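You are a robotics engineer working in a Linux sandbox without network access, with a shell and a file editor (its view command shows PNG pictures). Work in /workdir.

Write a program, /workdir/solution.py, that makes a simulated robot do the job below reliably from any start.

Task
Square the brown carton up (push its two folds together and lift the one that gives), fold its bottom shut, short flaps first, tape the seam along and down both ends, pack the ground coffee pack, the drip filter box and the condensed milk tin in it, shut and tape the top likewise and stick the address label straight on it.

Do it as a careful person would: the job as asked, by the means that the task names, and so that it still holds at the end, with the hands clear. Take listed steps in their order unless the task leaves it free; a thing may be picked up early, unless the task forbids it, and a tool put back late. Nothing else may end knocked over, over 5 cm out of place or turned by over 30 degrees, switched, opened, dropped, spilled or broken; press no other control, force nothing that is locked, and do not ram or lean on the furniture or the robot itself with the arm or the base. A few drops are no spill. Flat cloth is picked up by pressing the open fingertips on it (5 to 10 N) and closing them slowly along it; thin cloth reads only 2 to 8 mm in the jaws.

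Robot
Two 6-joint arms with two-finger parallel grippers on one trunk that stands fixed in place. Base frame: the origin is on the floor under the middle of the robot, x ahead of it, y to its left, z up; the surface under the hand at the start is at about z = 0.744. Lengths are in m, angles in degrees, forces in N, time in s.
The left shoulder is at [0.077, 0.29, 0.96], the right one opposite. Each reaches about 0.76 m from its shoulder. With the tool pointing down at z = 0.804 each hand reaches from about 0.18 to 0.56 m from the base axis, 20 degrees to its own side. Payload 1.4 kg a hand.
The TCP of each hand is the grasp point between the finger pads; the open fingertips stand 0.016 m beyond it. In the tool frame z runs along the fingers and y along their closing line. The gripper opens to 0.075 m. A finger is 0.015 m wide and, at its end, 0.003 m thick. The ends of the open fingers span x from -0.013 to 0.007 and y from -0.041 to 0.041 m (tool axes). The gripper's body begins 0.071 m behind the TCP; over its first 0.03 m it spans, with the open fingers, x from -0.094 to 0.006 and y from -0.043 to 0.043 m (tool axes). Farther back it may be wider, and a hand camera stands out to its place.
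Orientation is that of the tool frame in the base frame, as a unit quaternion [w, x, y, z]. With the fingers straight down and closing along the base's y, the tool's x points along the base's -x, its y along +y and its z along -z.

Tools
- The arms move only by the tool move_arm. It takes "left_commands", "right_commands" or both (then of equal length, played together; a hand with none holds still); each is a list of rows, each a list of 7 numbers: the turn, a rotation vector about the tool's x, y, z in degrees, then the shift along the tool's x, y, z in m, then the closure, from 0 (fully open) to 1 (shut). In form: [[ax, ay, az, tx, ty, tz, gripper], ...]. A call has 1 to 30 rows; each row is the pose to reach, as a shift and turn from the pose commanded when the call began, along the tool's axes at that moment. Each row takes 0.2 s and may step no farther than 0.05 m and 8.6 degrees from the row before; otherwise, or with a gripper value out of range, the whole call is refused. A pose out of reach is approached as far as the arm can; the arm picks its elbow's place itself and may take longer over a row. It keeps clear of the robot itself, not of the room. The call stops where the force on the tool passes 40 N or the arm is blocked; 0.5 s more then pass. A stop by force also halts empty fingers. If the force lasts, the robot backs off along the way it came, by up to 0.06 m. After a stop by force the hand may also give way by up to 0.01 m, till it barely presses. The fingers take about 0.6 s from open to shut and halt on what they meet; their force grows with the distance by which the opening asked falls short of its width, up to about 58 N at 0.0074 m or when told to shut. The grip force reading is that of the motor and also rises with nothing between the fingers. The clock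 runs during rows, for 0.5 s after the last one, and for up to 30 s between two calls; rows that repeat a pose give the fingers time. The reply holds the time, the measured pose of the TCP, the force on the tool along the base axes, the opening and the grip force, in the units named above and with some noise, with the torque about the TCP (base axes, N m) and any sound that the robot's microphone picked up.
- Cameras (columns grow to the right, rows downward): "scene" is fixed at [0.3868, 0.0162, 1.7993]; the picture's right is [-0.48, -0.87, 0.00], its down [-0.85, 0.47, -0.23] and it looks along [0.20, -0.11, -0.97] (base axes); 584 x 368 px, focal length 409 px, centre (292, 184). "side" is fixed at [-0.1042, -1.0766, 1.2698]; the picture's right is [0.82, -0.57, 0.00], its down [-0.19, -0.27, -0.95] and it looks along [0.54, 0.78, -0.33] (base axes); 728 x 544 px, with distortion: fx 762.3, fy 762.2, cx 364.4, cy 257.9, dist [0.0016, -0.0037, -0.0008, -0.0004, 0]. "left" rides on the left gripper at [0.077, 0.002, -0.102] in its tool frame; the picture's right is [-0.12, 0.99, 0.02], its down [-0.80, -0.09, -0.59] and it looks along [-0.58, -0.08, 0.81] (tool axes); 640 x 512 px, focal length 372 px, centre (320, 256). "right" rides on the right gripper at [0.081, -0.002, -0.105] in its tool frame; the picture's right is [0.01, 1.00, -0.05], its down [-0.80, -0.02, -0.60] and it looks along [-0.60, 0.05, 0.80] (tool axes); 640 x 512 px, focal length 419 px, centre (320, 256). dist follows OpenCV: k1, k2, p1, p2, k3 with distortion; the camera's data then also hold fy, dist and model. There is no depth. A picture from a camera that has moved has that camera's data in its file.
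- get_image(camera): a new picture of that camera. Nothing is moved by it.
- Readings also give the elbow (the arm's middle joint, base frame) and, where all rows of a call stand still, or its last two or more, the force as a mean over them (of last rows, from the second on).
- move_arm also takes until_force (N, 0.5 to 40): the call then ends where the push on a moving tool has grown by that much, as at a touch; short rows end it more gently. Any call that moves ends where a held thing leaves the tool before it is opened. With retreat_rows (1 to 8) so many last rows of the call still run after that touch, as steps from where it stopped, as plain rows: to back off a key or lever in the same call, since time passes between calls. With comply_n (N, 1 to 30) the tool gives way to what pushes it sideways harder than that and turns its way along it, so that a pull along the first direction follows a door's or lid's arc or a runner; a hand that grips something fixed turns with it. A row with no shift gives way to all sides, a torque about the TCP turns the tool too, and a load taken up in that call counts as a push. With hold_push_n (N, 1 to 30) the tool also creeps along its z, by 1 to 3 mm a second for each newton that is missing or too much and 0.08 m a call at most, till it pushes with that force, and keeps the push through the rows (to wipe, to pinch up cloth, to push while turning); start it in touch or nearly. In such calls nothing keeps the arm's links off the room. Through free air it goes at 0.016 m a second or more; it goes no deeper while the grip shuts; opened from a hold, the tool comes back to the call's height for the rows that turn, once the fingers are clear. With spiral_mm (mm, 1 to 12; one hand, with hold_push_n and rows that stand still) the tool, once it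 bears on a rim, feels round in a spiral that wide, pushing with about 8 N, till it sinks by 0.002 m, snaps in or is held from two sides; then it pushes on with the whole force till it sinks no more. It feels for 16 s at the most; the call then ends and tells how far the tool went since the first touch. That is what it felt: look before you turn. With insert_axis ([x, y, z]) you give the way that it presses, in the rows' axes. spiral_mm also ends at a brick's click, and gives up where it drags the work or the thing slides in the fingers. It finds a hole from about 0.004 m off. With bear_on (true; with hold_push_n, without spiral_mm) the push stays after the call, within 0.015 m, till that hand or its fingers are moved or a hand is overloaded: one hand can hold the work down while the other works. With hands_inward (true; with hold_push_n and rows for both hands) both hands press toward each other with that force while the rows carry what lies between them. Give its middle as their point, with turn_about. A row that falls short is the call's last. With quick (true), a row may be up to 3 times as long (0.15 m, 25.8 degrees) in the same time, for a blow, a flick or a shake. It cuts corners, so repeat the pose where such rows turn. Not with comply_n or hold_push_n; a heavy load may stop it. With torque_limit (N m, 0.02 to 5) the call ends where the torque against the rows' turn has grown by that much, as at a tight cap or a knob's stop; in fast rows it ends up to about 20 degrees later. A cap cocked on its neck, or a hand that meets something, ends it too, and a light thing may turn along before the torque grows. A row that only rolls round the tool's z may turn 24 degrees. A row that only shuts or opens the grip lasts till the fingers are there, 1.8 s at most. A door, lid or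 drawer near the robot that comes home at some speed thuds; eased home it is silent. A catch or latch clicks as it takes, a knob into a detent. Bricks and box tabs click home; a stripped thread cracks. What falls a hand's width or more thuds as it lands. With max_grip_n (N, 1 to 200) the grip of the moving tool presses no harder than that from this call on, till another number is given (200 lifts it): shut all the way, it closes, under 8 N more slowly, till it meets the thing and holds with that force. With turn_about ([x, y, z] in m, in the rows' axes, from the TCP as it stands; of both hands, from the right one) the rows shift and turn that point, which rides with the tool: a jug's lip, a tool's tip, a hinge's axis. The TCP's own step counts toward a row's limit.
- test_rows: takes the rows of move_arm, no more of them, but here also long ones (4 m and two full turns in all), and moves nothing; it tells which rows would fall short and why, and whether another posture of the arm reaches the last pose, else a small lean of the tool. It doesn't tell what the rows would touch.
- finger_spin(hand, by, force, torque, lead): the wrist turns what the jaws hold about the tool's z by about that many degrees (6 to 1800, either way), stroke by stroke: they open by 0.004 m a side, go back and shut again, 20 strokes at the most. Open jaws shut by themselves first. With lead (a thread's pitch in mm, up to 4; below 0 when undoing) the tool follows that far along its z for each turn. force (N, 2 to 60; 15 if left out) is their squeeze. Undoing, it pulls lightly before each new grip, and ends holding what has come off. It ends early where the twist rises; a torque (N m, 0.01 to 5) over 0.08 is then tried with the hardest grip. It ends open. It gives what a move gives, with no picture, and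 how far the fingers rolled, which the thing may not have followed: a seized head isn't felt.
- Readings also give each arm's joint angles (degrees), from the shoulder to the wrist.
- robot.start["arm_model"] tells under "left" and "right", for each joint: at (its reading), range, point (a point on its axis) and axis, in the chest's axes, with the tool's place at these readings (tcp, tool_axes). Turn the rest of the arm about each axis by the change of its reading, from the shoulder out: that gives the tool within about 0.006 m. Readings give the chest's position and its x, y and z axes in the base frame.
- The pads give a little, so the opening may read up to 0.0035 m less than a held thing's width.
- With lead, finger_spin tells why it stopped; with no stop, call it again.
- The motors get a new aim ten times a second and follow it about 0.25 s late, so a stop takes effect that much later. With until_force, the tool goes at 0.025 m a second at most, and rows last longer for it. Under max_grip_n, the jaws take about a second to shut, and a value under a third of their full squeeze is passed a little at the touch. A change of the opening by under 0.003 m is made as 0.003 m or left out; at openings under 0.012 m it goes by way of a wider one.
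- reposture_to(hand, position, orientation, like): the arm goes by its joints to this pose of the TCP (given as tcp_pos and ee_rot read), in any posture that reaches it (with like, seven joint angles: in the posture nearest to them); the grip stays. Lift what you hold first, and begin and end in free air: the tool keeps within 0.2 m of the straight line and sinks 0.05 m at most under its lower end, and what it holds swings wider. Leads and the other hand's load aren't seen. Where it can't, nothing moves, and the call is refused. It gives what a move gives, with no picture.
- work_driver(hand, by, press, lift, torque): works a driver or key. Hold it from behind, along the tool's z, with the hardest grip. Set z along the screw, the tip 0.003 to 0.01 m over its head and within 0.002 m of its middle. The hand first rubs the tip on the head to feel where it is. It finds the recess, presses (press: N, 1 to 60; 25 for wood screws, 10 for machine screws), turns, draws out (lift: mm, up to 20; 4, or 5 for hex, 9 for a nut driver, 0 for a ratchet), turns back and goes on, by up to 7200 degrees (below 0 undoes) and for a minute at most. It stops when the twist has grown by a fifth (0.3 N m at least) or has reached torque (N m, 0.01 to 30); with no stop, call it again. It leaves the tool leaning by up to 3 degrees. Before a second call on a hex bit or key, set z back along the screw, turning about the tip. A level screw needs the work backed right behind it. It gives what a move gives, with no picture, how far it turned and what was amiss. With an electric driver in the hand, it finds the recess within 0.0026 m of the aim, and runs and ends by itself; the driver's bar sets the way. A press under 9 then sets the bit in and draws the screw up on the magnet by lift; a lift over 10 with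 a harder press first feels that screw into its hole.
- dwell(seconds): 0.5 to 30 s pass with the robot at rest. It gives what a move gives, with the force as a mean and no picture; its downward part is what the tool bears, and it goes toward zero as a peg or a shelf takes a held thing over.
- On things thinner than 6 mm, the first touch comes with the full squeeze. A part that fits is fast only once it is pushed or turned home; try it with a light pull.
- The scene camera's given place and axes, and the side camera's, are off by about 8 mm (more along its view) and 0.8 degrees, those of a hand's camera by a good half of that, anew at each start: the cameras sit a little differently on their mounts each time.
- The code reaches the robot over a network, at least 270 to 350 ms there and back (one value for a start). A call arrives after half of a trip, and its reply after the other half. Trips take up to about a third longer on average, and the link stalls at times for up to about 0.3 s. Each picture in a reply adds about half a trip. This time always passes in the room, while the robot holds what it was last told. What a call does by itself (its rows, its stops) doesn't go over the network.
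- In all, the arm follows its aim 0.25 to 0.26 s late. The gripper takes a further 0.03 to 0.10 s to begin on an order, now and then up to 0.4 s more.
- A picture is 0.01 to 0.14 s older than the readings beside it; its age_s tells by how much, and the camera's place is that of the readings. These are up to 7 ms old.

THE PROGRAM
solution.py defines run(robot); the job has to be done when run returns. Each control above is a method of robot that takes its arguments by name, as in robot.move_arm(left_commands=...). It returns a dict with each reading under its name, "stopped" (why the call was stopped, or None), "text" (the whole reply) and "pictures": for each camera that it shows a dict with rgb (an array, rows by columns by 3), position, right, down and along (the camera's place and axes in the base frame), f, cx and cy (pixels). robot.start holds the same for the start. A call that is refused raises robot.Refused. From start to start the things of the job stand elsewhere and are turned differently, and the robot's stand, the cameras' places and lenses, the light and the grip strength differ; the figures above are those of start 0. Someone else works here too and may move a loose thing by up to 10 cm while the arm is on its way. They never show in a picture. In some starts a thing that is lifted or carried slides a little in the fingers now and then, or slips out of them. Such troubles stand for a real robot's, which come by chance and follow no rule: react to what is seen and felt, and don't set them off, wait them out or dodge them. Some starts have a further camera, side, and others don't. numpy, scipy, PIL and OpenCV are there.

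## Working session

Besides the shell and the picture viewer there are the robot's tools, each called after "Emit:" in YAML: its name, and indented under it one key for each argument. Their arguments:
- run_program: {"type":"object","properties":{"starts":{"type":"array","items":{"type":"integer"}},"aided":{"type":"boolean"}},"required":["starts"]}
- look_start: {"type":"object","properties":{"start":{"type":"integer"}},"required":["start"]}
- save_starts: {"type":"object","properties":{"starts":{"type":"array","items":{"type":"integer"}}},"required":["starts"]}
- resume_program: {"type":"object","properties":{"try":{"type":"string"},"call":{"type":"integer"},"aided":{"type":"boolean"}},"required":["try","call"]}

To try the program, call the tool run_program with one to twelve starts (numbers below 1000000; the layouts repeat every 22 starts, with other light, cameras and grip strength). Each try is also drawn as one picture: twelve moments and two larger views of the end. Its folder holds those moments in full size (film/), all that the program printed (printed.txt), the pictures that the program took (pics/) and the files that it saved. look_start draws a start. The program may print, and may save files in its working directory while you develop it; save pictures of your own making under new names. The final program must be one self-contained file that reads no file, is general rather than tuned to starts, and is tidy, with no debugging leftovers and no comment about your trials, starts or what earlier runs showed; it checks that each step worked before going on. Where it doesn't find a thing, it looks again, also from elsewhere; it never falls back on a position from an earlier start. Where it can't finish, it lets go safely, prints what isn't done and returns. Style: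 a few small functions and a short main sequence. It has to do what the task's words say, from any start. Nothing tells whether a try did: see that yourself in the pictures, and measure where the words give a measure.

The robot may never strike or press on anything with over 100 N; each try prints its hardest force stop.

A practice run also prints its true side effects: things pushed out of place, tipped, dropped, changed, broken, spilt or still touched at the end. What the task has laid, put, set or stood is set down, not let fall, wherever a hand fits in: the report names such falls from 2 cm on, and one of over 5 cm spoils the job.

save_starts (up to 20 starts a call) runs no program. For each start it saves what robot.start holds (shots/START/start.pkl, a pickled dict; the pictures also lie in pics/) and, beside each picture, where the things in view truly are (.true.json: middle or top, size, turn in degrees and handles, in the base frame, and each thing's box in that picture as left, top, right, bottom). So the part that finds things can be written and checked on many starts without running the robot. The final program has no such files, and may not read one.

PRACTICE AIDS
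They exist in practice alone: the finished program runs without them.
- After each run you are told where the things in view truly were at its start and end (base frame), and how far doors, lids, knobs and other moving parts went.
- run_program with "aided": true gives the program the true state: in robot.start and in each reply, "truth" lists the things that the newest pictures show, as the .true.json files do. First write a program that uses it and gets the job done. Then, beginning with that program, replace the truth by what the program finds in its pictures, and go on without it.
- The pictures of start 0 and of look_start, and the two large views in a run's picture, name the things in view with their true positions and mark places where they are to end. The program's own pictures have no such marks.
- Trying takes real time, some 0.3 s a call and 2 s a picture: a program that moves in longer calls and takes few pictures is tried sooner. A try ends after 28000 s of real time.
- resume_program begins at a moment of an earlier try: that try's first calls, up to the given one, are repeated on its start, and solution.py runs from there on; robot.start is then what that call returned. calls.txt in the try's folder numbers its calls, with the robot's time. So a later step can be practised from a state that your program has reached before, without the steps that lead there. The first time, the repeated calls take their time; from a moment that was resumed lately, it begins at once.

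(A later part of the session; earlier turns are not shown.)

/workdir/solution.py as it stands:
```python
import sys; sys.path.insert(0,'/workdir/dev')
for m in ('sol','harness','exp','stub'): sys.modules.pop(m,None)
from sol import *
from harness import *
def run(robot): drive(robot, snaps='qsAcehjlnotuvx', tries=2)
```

```bash
cd /workdir; cat src/j_fold.py src/k_tape.py src/l_pack.py src/m_label.py src/n_main.py src/z_dev.py
```

```text
# ---------------------------------------------------------------- folding the flaps
# The erected carton's frame lies in the middle of its upper opening: x to the right along the seam, y away.

HINGE = {"front": level(0, -0.075, 0, 0), "right": level(0.11, 0, -0.0035, 90),
         "back": level(0, 0.075, 0, 180), "left": level(-0.11, 0, -0.0035, -90)}
RIGHT_TILT = turn(24 * X) @ axes(-0.4 * X - Z, -Y)
LEFT_TILT = axes(1.1 * X - Z, -X)
PRESS_TILT = axes(0.8 * X - Z, -X)
PRESS = placing(POINT, np.array([-0.04, 0, 0.004]), PRESS_TILT)


def flap(name, angle):
    return HINGE[name] @ Pose(R=turn(-angle * X))


def stroke(box, R, *places, y=0.0, point=POINT):
    """Tool poses that lead the fingertips through places (x, z) of the carton."""
    return [box @ placing(point, np.array([x, y, z]), R) for x, z in places]


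def roll(box, name, start, end):
    """Tool poses that turn a long flap, held by its left end, from one angle to another."""
    way = 1 if name == "back" else -1
    hold = Pose((0.097 * way, 0, 0.057), axes((-way, 0, -0.33), -Z))
    return [box @ flap(name, angle) @ hold for angle in np.linspace(start, end, 6)]


def crease(cell, arm, tilt, holder):
    """Pushes a short flap in: first near the held wall, where the push hardly skews the carton, then right down."""
    box, hold = cell.carton, holder.aim

    def tip(angle, y, off=0.003, force=0):
        face = box @ flap(arm.side, angle)
        return arm.pressing(placing(POINT, face((arm.sign * y, -off, 0.06 - angle / 4400)), box.R @ tilt), force * face.R[:, 1])

    def push(y, angles):
        move({arm: [tip(angles[0], y, 0.025), *[tip(angle, y, force=6) for angle in angles]],
              holder: [hold, *[holder.pressing(hold, 4 * np.cos(np.radians(angle)) * arm.sign * box.R[:, 0]) for angle in angles]]},
             speed=0.06)
        SNAP('A')

    push(-0.04, (0, 12, 24, 36))
    move({arm: [tip(10, -0.04, 0.02)], holder: [hold]}, speed=0.09)
    push(-0.005, range(10, 86, 15))
    cell.carton += (holder.pose(POINT) - hold(POINT)) * [1, 1, 0]


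def fold_short_flaps(cell, box):
    """Slides the carton to `box`, creases both short flaps and leaves the right hand holding them down."""
    left, right = cell.arms
    steady = Pose((-0.07, -0.075, 0.055), axes(X - Z, -X))
    right.fly(*stroke(box, RIGHT_TILT, (0.145, 0.11), y=-0.04), SHUT)
    left.fly(cell.carton @ steady @ Pose(-0.08 * Z), OPEN)
    pinch(left, cell.carton @ steady, 200)
    left.go(box @ steady, speed=0.07, spin=15)
    cell.carton = box
    crease(cell, right, RIGHT_TILT, left)

    steady = cell.carton @ Pose((0.03, -0.075, 0.055), axes(-0.12 * X - Z, -X))
    right.go(*stroke(box, RIGHT_TILT, (0.09, 0.11)))
    left.go(0.5, 0.5, left.aim @ Pose(-0.07 * Z), SHUT, *stroke(box, LEFT_TILT, (-0.15, 0.1), y=-0.04))
    right.go(0.3, right.eased(steady + 0.05 * Z))
    pinch(right, steady, 200)
    crease(cell, left, LEFT_TILT, right)

    right.go(OPEN, OPEN, right.eased(steady + 0.055 * Z))
    above, *down = stroke(cell.carton, RIGHT_TILT, (-0.02, 0.11), (-0.047, 0.02), (-0.048, 0), y=-0.008, point=POINT + 0.04 * Y)
    right.go(above)
    right.go(*down, speed=0.08)
    SNAP('c')


def fold_back_flap(cell):
    """Rolls the back flap over the short ones, which the right hand leaves halfway."""
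    (left, right), box = cell.arms, cell.carton
    first, *rest = roll(box, "back", 0, 42)
    left.go(*stroke(box, LEFT_TILT, (-0.15, 0.06)), 0.3, first @ Pose(-0.06 * Z))
    pinch(left, first, 200)
    left.go(*rest, speed=0.05)
    SNAP('d')
    right.go(right.aim @ Pose(-0.14 * Z), speed=0.1)
    cell.park(right)
    left.go(*roll(box, "back", 42, 82), speed=0.05)
    cell.slant["back"] = 36
    SNAP('e')
    left.go(*roll(box, "back", 82, 42), 0.5, 0.5, speed=0.08)
    left.go(left.aim @ Pose(-0.06 * Z))


def fold_front_flap(cell, goal):
    """Rolls the front flap in, slides the carton to `goal` and leaves the left hand holding it shut."""
    (left, right), box = cell.arms, cell.carton
    first, *rest = roll(box, "front", cell.slant["front"], 82)
    left.fly(first @ Pose(-0.06 * Z), 0.3)
    pinch(left, first, 200)
    left.go(*rest, speed=0.05)
    cell.slant["front"] = 36
    SNAP('f')
    left.go(*roll(box, "front", 82, 70), roll(goal, "front", 70, 70)[0], speed=0.07, spin=20)
    cell.carton = goal
    above, touching, pinned = map(right.eased, stroke(goal, RIGHT_TILT, (0.05, 0.09), (0.05, 0.027), (0.05, 0.006), y=-0.025))
    right.fly(above, SHUT, touching)
    move({left: roll(goal, "front", 80, 80)[:1], right: [pinned, right.pressing(pinned, -7 * Z)]}, speed=0.04)
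    left.go(0.85, 0.85, left.aim @ Pose(-0.048 * Z), speed=0.06)
    SNAP('g')
    press_shut(cell, 0.015)
    right.go(pinned, above)
    SNAP('h')


def press_shut(cell, aside=0.0):
    """Brings both long flaps down with the open left hand, which may come from a little aside."""
    way = [cell.carton @ placing(POINT, np.array(point), PRESS_TILT) for point in (
        (-0.15, 0, 0.06), (-0.13, aside, 0.085), (-0.04, aside, 0.08), (-0.04, aside, 0.05), (-0.04, 0, 0.035))]
    cell.left.fly(way[0], OPEN, *way[1:3])
    cell.left.go(*way[3:], cell.carton @ PRESS, speed=0.05)
    bear_down(cell)
    cell.slant = {"front": 50, "back": 50}


def bear_down(cell):
    cell.left.go(cell.left.pressing(cell.carton @ PRESS, -16 * Z), speed=0.05)


def shut(cell, end, depth):
    """Folds in the flaps that are not creased yet and leaves the left hand holding them all down."""
    locate_carton(cell, carton_shape(depth, **cell.slant))
    if not cell.slant["back"]:
        fold_short_flaps(cell, cell.stations["fold " + end] + depth * Z)
        fold_back_flap(cell)
    if cell.slant["front"] < 50:
        fold_front_flap(cell, cell.stations["tape " + end] + depth * Z)
    else:
        press_shut(cell)


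# ---------------------------------------------------------------- taping

ROLLER = 0.0125
SHUT_BOX = np.array([0.1118, 0.0768, 0.002])  # half length, half width and top of the shut carton


def tape_seam(cell, held):
    """Rolls tape up the right end, along the seam and down the left end, while the left hand holds the carton."""
    (left, right), box = cell.arms, cell.carton
    end, _, top = SHUT_BOX

    def at(x, z, facing, lean, force, off=0.0):
        """The aim that presses the roller on the point (x, z) of a face turned `facing` degrees from the top."""
        normal = turn(facing * Y) @ Z
        gun = Pose([x, 0, z] + (ROLLER + off) * normal, turn(-lean * Y) @ axes(-Y, -Z))
        return right.pressing(box @ gun @ held, -force * box.R @ normal, held.inverse().p)

    right.fly(at(end, 0.06, 90, 15, 0, 0.08), at(end, -0.068, 90, 15, 0, 0.03))
    SNAP('i')
    heard = right.go(at(end, -0.068, 90, 15, 0), at(end, -0.068, 90, 15, 6), at(end, -0.012, 90, 15, 6),
                     *[at(end, top, facing, 15, 1) for facing in (90, 60, 30, 0)],
                     at(end - 0.01, top, 0, 15, 7), at(0.025, top, 0, 5, 7), speed=0.035)
    SNAP('j')
    expect("rip" in heard, "no tape came off the roll")
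    hold = box @ placing(POINT, np.array([-0.06, 0.055, top]), axes(turn(-52 * Z) @ turn(-68 * Y) @ -Z, -Z))
    left.go(*stroke(box, PRESS_TILT, (-0.04, 0.004), (-0.07, 0.03)), SHUT, hold + 0.03 * Z, speed=0.1)
    left.go(hold, left.pressing(hold, -15 * Z), speed=0.05)
    SNAP('k')
    right.go(at(-0.04, top, 0, 35, 7), at(0.01 - end, top, 0, 52, 7), speed=0.035, spin=20)
    SNAP('l')
    right.go(at(-end, top, 0, 53, 3), at(-end - 0.03, top, 0, 53, 0), at(-end, -0.028, -90, 53, 0, 0.018),
             at(-end, -0.028, -90, 53, 0), at(-end, -0.028, -90, 53, 5), speed=0.035)
    right.go(at(-end, -0.07, -90, 53, 5), speed=0.035)
    SNAP('n')
    right.go(at(-end, -0.072, -90, 45, 4), at(-end, -0.072, -90, 40, 0), speed=0.05, spin=15)
    right.go(at(-end, -0.06, -90, 35, 0, 0.04), at(-end, 0.06, -90, 25, 0, 0.06), speed=0.08, spin=20)
    SNAP('o')
    left.go(hold, hold + 0.04 * Z + 0.05 * box.R[:, 1])
    cell.park(left)
    right.go(at(0.1, top, 0, 15, 0, 0.07), at(end, 0.06, 90, 15, 0, 0.08))


def fetch_gun(cell, depth):
    """Has a look at the shut carton and takes up the gun for taping; returns the hand's pose on it."""
    gun = insist(bring_gun, cell, "gun rest")
    locate_carton(cell, carton_shape(depth, 90, 90))
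    held = take_gun(cell, gun, GUN_GRIPS[0])
    lift(cell.right, depth + 0.06)
    return held


def shut_and_tape(cell, end, depth):
    """Shuts and tapes the upper end of the carton; tells whether it stays shut."""
    shut(cell, end, depth)
    MARK('shut_' + end)
    cell.left.busy = True
    held = cell.held = insist(fetch_gun, cell, depth)
    cell.left.busy = False
    bear_down(cell)
    tape_seam(cell, held)
    set_down(cell.right, cell.stations["gun rest"] @ held, depth + 0.06)
    locate_carton(cell, carton_shape(depth, 90, 90))
    cell.slant = {"front": 0, "back": 0}
    return True


# ---------------------------------------------------------------- packing

FLOOR = 0.0075


def stow(cell, name, grip):
    """Takes one of the goods with the right hand and sets it down in the carton."""
    arm, goods, thing = cell.right, GOODS[name], cell.things[name]
    tilt = turn(goods.lean) @ DOWN
    foot = (Pose(R=tilt) @ grip.inverse())(box_corners(*np.outer(thing.half, (-1, 1))))[:, 2].min()

    def over(share, height):
        """Tool pose this high over the thing's place, and that share of the way to its wall."""
        place = (goods.place * (0.5 + share / 2), share * y, max(FLOOR - foot, goods.lowest) + height - SHORT)
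        return arm.eased(cell.carton @ Pose(place, tilt))

    pick_goods(cell, arm, name, grip)
    y = np.sign(goods.lean[0]) * (0.058 - arm.gap / 2)
    lift(arm, 0.21)
    arm.fly(over(0.3, 0.2), speed=0.12)
    expect_unmoved(cell, carton_shape(SHORT))
    arm.go(over(0.3, 0.14), over(0.5, 0.09), over(1, 0.05), speed=0.08)
    arm.go(over(1, 0), speed=0.04)
    SNAP('s')
    expect(arm.gap > 0.03 and arm.pose.p[2] < arm.aim.p[2] + 0.018, f"the {name} did not reach the carton's floor")
    arm.origin = None
    del cell.things[name]
    arm.go(*[max(1 - (arm.gap + 0.012) / OPENING, OPEN)] * 2, over(0.8, 0.045), speed=0.06)
    arm.go(over(0.3, 0.11), over(0.3, 0.18))


def pack(cell, name):
    """Brings one of the goods within the right hand's reach, or into the carton; tells whether it is in."""
    if name not in cell.things:
        return True
    locate_carton(cell, carton_shape(SHORT))
    thing = find_goods(cell, name)
    obstacles, grips = cell.obstacles(name), top_grips(thing, [(0, 0)])

    def best_grip(place):
        return best_of(grips, lambda grip: grip_merit(cell, cell.right, place @ grip, obstacles))

    grip, merit = best_grip(thing.pose)
    if merit > 0:
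        stow(cell, name, grip)
    elif not shift_goods(cell, name, lambda place: best_grip(place)[1]):
        raise Failed(f"the {name} cannot be brought within reach")
    return name not in cell.things


# ---------------------------------------------------------------- labelling

LABEL_PLACE = level(0, 0.03, 0.002, -90)


def laying(box, way, angle, up=0.0):
    """The left hand as it holds the label, raised by an angle, with its far end over its place."""
    return box @ LABEL_PLACE @ placing(POINT, [0, 0.057, up] - 0.099 * turn(-angle * X) @ Y, turn(-27 * X) @ axes(Y, way * X))


def peel_label(cell):
    """Pinches the label's free end and draws it off the feeder; returns which way round the hand is."""
    left, label = cell.left, find_label(cell)
    grips = [(label @ Pose((0, -0.056, 0), turn(-tilt * X) @ axes(Y, way * X)), way) for tilt in (25, 30, 35, 40) for way in (-1, 1)]
    others = cell.obstacles("feeder")
    (grip, way), merit = best_of(grips, lambda pair: min(grip_merit(cell, left, pair[0], others), 0.6, reach_merit(
        cell, left, laying(cell.carton, pair[1], 35, 0.04), laying(cell.carton, pair[1], 4))))
    NOTE("label grip", way, merit)
    left.fly(left.eased(grip @ Pose(-0.07 * Z) + 0.08 * Z), 0.5)
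    shift = left.settle(grip @ Pose(-0.05 * Z))
    seen, _, quality = match([cell.look(left), cell.look()], label_shape, [[label]])
    CLOSE(label, seen, quality)
    expect(seen.distance(label)[0] < 0.02, "the label has been moved")
    left.go(grip + shift + 0.003 * Z, SHUT, SHUT, speed=0.04, max_grip_n=200)
    back = -0.03 * label.R[:, 1]
    left.go(left.aim + back + 0.01 * Z, left.aim + 2 * back + 0.07 * Z, speed=0.03)
    SNAP('v')
    lift(left, 0.08)
    return way


def dab(cell, x, y):
    """Presses the right fingertips on a point of the carton's top."""
    right = cell.right
    above, touching = map(right.eased, stroke(cell.carton, RIGHT_TILT, (x, 0.025), (x, 0.004), y=y))
    return [above, touching, right.pressing(touching, -5 * Z), touching, above]


def stick_label(cell):
    """Lays the label on the carton and presses it on; tells whether it is seen to lie straight there."""
    left, right = cell.arms
    locate_carton(cell, carton_shape(SHORT, 90, 90))
    place = cell.carton @ LABEL_PLACE
    seen, _, quality = match([cell.look(), cell.look(right)], lambda: label_shape()[:1], [[place]])
    CLOSE(place, seen, quality)
    if quality > 0.3 and seen.distance(place)[0] < 0.06:
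        if seen.distance(place)[1] > 8:
            print("The label does not lie straight.")
        return True
    way, box = peel_label(cell), cell.carton
    left.fly(laying(box, way, 35, 0.04), speed=0.12)
    SNAP('w')
    left.go(*[laying(box, way, angle) for angle in (35, 25, 15, 8, 4)], speed=0.03)
    above, *press, lifted, _ = dab(cell, 0.04, 0.03)
    right.fly(above + 0.04 * Z, SHUT)
    right.go(*press, speed=0.04)
    SNAP('x')
    left.go(0.85, 0.85, left.aim - 0.04 * box.R[:, 0], speed=0.03)
    cell.park(left)
    right.go(lifted, above, *[pose for x in (0.04, 0, -0.045) for y in (0.008, 0.052) for pose in dab(cell, x, y)], speed=0.06)
    lift(right, 0.08)
    return False


# ---------------------------------------------------------------- the job

def clear_away(cell, name, zones):
    """Moves one of the goods out of the zones; tells whether it needs no moving, or cannot be moved."""
    thing = find_goods(cell, name)
    foot = thing.pose.inverse()(thing.foot())
    return clearance(thing.foot(), zones) > 0.008 or not shift_goods(cell, name, lambda place: min(
        clearance(place(foot), zones) / 0.03 - 0.3, 1.3 - 2 * np.linalg.norm(place.p[:2] - [0.4, 0.1])))


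def look_around(cell):
    calibrate(cell)
    MARK('cal')
    map_table(cell)
    find_label(cell)
    for name in GOODS:
        find_goods(cell, name)
    cell.stations["gun home"] = find_gun(cell)
    return True


def make_room(cell):
    """Clears the middle of the table and slides the flat carton there."""
    zones = plan_stations(cell)
    squaring = [zone.at(level(0.43, -0.13, cell.table, -95)) for zone in (FLAT, SQUARING_HANDS)]
    cell.stations["gun rest"], _ = plan_gun_rest(cell, cell.stations["gun home"], [*zones, *squaring, cell.things["carton"]])
    insist(bring_gun, cell, "gun rest")
    flat, _ = plan_squaring(cell)
    zones += squaring_zones(cell, flat)
    for name in GOODS:
        if clearance(cell.things[name].foot(), zones) < 0.008:
            insist(clear_away, cell, name, zones)
    MARK('cleared')
    return insist(drag_flat, cell, flat)


def make_way(cell):
    """Slides the parcel off the gun's own place; tells whether that is free."""
    shape, home = carton_shape(SHORT, 90, 90), GUN.at(cell.stations["gun home"])
    locate_carton(cell, shape)
    if clearance(cell.things["carton"].foot(), [home]) > 0.03:
        return True
    goal, _ = best_of(places((0.34, 0.48, 0.02), (-0.22, 0, 0.02), cell.table, (-100, -60, 10)),
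                      lambda foot: min(clearance(FOOTPRINT.at(foot).foot(), [home, *cell.obstacles("carton")]) / 0.07,
                                       cell.inboard(foot.p) / 0.09, 1.2 - np.linalg.norm((foot.p - cell.carton.p)[:2])),
                      lambda foot: min(reach_merit(cell, arm, *poses) + 0.5 for arm, poses in clasp(cell, foot, (0, 0.08, 0.03, 0)).items()))
    slide(cell, goal, 0, 0.075, shape)
    move(clasp(cell, goal, (0, 0.075, 0, 9), (0, 0.075, 0, 0), (0, 0.08, 0.03, 0), (0, 0.17, 0.05, 0)), speed=0.09)
    return False


def job():
    """The steps in their order: what each does, its function and its arguments."""
    return [("finding the things", look_around),
            ("making room", make_room),
            ("squaring the carton up", square_up, cycle((0.007, 0.009, 0.005))),
            ("standing it on its top", stand_up, "fold bottom", LONG),
            ("shutting and taping its bottom", shut_and_tape, "bottom", LONG),
            ("laying it down", tip_over),
            ("standing it on its bottom", stand_up, "pack", SHORT),
            *[(f"packing the {name}", pack, name) for name in GOODS],
            ("shutting and taping its top", shut_and_tape, "top", SHORT),
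            ("sticking the label on", stick_label),
            ("freeing the tape gun's place", make_way),
            ("putting the tape gun back", bring_gun, "gun home")]


def run(robot):
    cell, steps = Cell(robot), job()
    try:
        while steps:
            _, step, *args = steps[0]
            insist(step, cell, *args)
            del steps[0]
    except (Failed, robot.Refused) as trouble:
        print(f"Not done: {', '.join(step[0] for step in steps)} ({trouble}).")
        cell.left.busy = False
        retreat(cell)
    with suppress(Stopped):
        cell.park()


def SNAP(*a): pass
def MARK(*a): pass
def SEEN(*a): pass
def CLOSE(*a): pass
def NOTE(*a): pass
```

```bash
cd /workdir; ls dev; cat dev/b.sh; cat dev/ed.py; cat dev/sum.sh
```

```text
__pycache__
b.sh
cal.pkl
cal1.py
cal1b.py
cal2.pkl
cal2.py
cal2_a.pkl
cal2b.py
cal3.py
cal4.py
cal5.py
cal_a.pkl
dry.py
dry2.py
ed.py
exp.py
final.py
harness.py
lay.pkl
lg.sh
lib.py
lk.py
mont.py
ov.py
p1.py
p2.py
p3.py
p4.py
p5.py
reg.py
s1.py
s2.py
s20.py
s21.py
s22.py
s23.py
s24.py
s25.py
s26.py
s27.py
s3.py
s4.py
s5.py
s6.py
s7.py
s8.py
s9.py
show.sh
sol.py
stub.py
sum.sh
t1.py
t2.py
tips.py
tr.py
util.py
#!/bin/bash
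# build dev/sol.py from src; with stdin text -> experiment solution.py
cd /workdir; cat src/*.py > dev/sol.py
if [ "$1" = x ]; then { echo "import sys; sys.path.insert(0,'/workdir/dev')"; echo "for m in ('sol','harness','exp','stub'): sys.modules.pop(m,None)"; echo "from sol import *"; echo "from harness import *"; cat; } > solution.py; fi
import glob
def _f(f): return glob.glob('/workdir/src/'+f[0]+'_*.py')[0]
def sub(f,a,b,n=1):
    f=_f(f); s=open(f).read(); assert a in s,(f,a); open(f,'w').write(s.replace(a,b) if n==0 else s.replace(a,b,n))
def cut(f,a,b,new):
    f=_f(f); s=open(f).read(); i=s.index(a); j=s.index(b,i) if b else len(s); open(f,'w').write(s[:i]+new+s[j:])
#!/bin/bash
# sum.sh [runprefix] [pattern]: notable log lines of all starts of a run
cd /workdir; r=${1:-$(ls runs | tail -1 | cut -c1-3)}
for d in runs/${r}*; do echo -n "${d#*start}: "; grep -E "${2:-FAILED|MARK|NOTE|OOR|leant|thud|crack}" $d/log.txt | sed -E 's/^(#[0-9]+( repos)?).*g=-?[0-9]+/\1/; s/MARK |NOTE //' | uniq | cut -c1-${W:-90} | tr -s ' ' | tr '\n' ';'; echo; done
```

```bash
cd /workdir; cat dev/harness.py; cat dev/final.py; cat solution.py; ls
```

```text
"""dev only: logging proxy, checkpoints"""
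import pickle,glob,os,sys,time,numpy as np,cv2
np.set_printoptions(precision=3,suppress=True,linewidth=200)
def I(v): return ','.join(str(int(round(x))) for x in v)
LOG=[None]
def log(*a):
    with open('log.txt','a') as f: print(*a,file=f)
class Proxy:
    def __init__(s,robot):
        s.r=robot; s.start=robot.start; s.Refused=robot.Refused; s.n=0; s.T={}; s.cell=None; s.tag='p'; s.gauge=None; s.seen={}
        s.upd(robot.start); s.cams=['side']
    def upd(s,r):
        for t in r.get('truth',[]): s.T[t['name']]=t; s.seen[t['name']]=s.n
    def __getattr__(s,name):
        if name.startswith('__') or name=='dry': raise AttributeError(name)
        def f(**kw):
            s.save(s.n); s.n+=1; r=getattr(s.r,name)(**kw); s.upd(r)
            if name=='get_image':
                c=kw['camera']; p=r['pictures'][c]; fn=f'{s.n:03d}_{s.tag}_{c}'
                cv2.imwrite(fn+'.png',p['rgb'][...,::-1])
                pickle.dump(dict({k:v for k,v in p.items() if k!='rgb'},T=dict(s.T),cell=s.dump()),open(fn+'.pkl','wb'))
            else:
                L=[]
                for a in (s.cell.arms if s.cell else []):
                    h=a.side
                    if h+'_tcp_pos' in r:
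                        a.note(r); e=''
                        if h+'_commands' in kw:
                            row=kw[h+'_commands'][-1]; from sol import turn,turn_of
                            w=a.chain(a.wanted)[0]; e=f"d={I((a.reading.p-w.p)*1000)}/{w.distance(a.reading)[1]:.0f}"
                            if not r['stopped']:
                                with open('stiff.txt','a') as fh: print(a.sign,*a.joints(a.command@type(a.command)(row[3:6],turn(row[:3]))),*a.joints(a.reading),*a.force,*r.get(h+'_torque',[0,0,0]),file=fh)
                        if e or kw.get('hand')==h: L.append(f"{h[0]} {I(a.pose.p*1000)} {e} F={I(a.force)} g={a.gap*1000:.0f}")
                extra=[l for l in r['text'].split('\n') if l and not l.startswith(('time_s','left_','right_','chest','left joints allow','right joints allow','stops so far'))]
                log(f"#{s.n}"+('' if name=='move_arm' else ' '+name[:5]),' | '.join(L),*[x.replace(' hand out of reach, approached as far as the arm can',' OOR')[:130] for x in extra])
            return r
        return f
    def dump(s):
        c=s.cell
        if c is None: return None
        for o in (c,*c.arms): o.robot=None
        b=pickle.dumps(c)
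        for o in (c,*c.arms): o.robot=s
        return b
    def save(s,name):
        os.makedirs('st',exist_ok=True); pickle.dump(dict(cell=s.dump(),n=s.n,T=s.T,gauge=s.gauge),open(f'st/state_{name}.pkl','wb'))
    def mark(s,name): s.save(name); s.save(s.n); log('MARK',name,s.n)
    def snap(s,tag,*cams):
        s.tag=tag
        for c in cams or ('side' if 'side' in s.cams else 'scene',):
            try: s.get_image(camera=c)
            except s.Refused:
                if not cams and not hasattr(s,'dry') and c=='side': s.cams=[]; s.get_image(camera='scene')
        s.tag='p'; log('  ',tag,s.carton())
    def carton(s):
        T=s.T; c=T.get('brown carton')
        if c is None: return ''
        return f"[{I(np.array(c['centre'])*1000)} yaw {c['yaw']:.0f} tilt {c['tilt']}{'' if s.seen['brown carton']==s.n else ' old'}] "+' '.join(''.join(w[0] for w in k.split()[2:])+f"={t['now']:.0f}" for k,t in sorted(T.items()) if 'now' in t and abs(t['now'])>1 and not(abs(t['now']-90)<.6 and ('bottom' in k or 'wall' in k)) and s.seen.get(k)==s.n and 'back wall' not in k and not('right wall' in k and s.seen.get('brown carton left wall')==s.n))
def begin(robot,state=None):
    import sol
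    p=Proxy(robot)
    if state:
        run,name=state
        if '_' not in run: run+='_'+os.getcwd().split('_')[-1]
        d=pickle.load(open(sorted(glob.glob(f'/workdir/runs/{run}*/**/state_{name}.pkl',recursive=True))[-1],'rb'))
        p.cell=pickle.loads(d['cell']); p.n=d['n']; p.T={**d['T'],**p.T}; p.gauge=d['gauge']; p.seen={k:0 for k in p.T}
        for o in (p.cell,*p.cell.arms): o.robot=p
        for a in p.cell.arms: a.pair=p.cell.arms
    else: p.cell=sol.Cell(p)
    return p,p.cell
def loadpic(f):
    import sol
    d=pickle.load(open(f,'rb')); d['rgb']=cv2.imread(f[:-4]+'.png')[...,::-1]; cell=pickle.loads(d['cell']); cam=f[:-4].split('_')[-1]
    class R:
        def get_image(s,camera): return {'pictures':{camera:d}}
    for o in (cell,*cell.arms): o.robot=R()
    return (sol.Picture(d) if cam=='side' else cell.look({'left':cell.left,'right':cell.right}.get(cam))),cell,d['T']
def flat_pose(p,c):
    import sol; from util import flat_truth
    t=p.T['brown carton']; return sol.level(*t['centre'][:2],c.table,t['yaw'])
def hold(p,arm,pose,force=(0,0,0),n=1):
    pass
def rest_of(fn,after,**v):
    import inspect,textwrap,sol
    src=inspect.getsource(fn); head=src[src.index('\n')+1:]; i=head.index(after); i=head.index('\n',i)+1
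    import re
    defs=''.join(re.findall(r'    def .*\n(?:(?:        .*)?\n)+',head[:i]))
    exec('def _f():\n'+defs+head[i:]+'\n_f()',dict(vars(sol),**v))

def hooks(p,c):
    import sol
    def seen(name,pose,form,q):
        t=p.T.get(name); e='?'
        if t and 'carton' not in name: e=I((pose.p-t['centre']-p.gauge)[:2]*1000)+'/'+I([sol.wrap(sol.heading(pose.R[:,0])-t['yaw'],90)])+('' if p.n-p.seen[name]<3 else ' old')+(' true '+I(np.array(t['size'])*1000) if len(form) else '')
        if 'carton' in name and 'brown carton back wall' in p.T:
            m=(np.array(p.T['brown carton']['centre'])+p.T['brown carton back wall']['centre'])/2+p.gauge
            e=I((pose([.075*np.sin(np.radians(90-p.T.get('brown carton left wall',{'now':88})['now'])),0,-.0505])-m)@pose.R*1000)+'/'+I([sol.wrap(sol.heading(pose.R[:,0])-p.T['brown carton']['yaw'],180)])+' '+p.carton()
        log('  SEEN',name[:6],I(pose.p[:2]*1000),I([sol.heading(pose.R[:,0])]),I(np.array(form)*(1 if 'carton' in name else 1000)),f'q={q:.2f} err',e)
    sol.CLOSE=lambda a,b,q:log('  CLOSE',I((b.p-a.p)[:2]*1000),I([a.distance(b)[1]]),f'q={q:.2f}')
    sol.SEEN=seen; sol.SNAP=p.snap; sol.MARK=p.mark
def gauge(p,c):
    t=p.T.get('brown carton')
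    p.gauge=c.carton.p-[*t['centre'][:2],t['foot_top_z'][0]] if t else np.zeros(3); log('gauge',I(p.gauge*1000))

def guarded(p,f):
    import sol,traceback
    try: f()
    except sol.Failed as e: log('FAILED',e); print('FAILED',e)
    except Exception: log('FAILED',traceback.format_exc()[-900:]); print('CRASH')
    p.mark('end')

NAMES='seen room tube inverted bottom lying upright coffee drip tin top label way home'.split()
def drive(robot,state=None,first='seen',last='home',snaps=True,pre=None,tries=7):
    """runs the job's steps first..last (named by the mark that follows them)"""
    import sol
    p,c=begin(robot,state); hooks(p,c)
    def mark(n):
        if n=='cal': gauge(p,c)
        p.mark(n)
    sol.MARK=mark; sol.NOTE=lambda *a:log('  NOTE',*[round(x,3) if isinstance(x,float) else x for x in a])
    def snap(t):
        if not snaps or (snaps is not True and t not in snaps): return
        p.snap(t)
        if t in 'ijklno' and 'red tape gun' in p.T:
            from exp import rep; log('     ',rep(p,c))
    sol.SNAP=snap
    def job():
        if pre: pre(p,c)
        for n,(_,step,*args) in list(zip(NAMES,sol.job()))[NAMES.index(first):NAMES.index(last)+1]:
            sol.insist(step,c,*args,tries=tries if n in ('bottom','top') else 7); p.mark(n)
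    guarded(p,job)
import glob,re
s=''.join(open(f).read() for f in sorted(glob.glob('/workdir/src/*.py')) if 'z_dev' not in f)
s=re.sub(r'^ *(SNAP|MARK|SEEN|CLOSE|NOTE)\(.*\n','',s,flags=re.M).replace('cell.held = ','')
s=re.sub(r'\b(quality|merit)_\b','_',s)
open('/workdir/solution.py','w').write(s.rstrip()+'\n'); compile(s,'s','exec'); print(s.count('\n'),'lines')
import sys; sys.path.insert(0,'/workdir/dev')
for m in ('sol','harness','exp','stub'): sys.modules.pop(m,None)
from sol import *
from harness import *
def run(robot): drive(robot, snaps='qsAcehjlnotuvx', tries=2)
dev
pics
runs
shots
solution.py
src
start0
```

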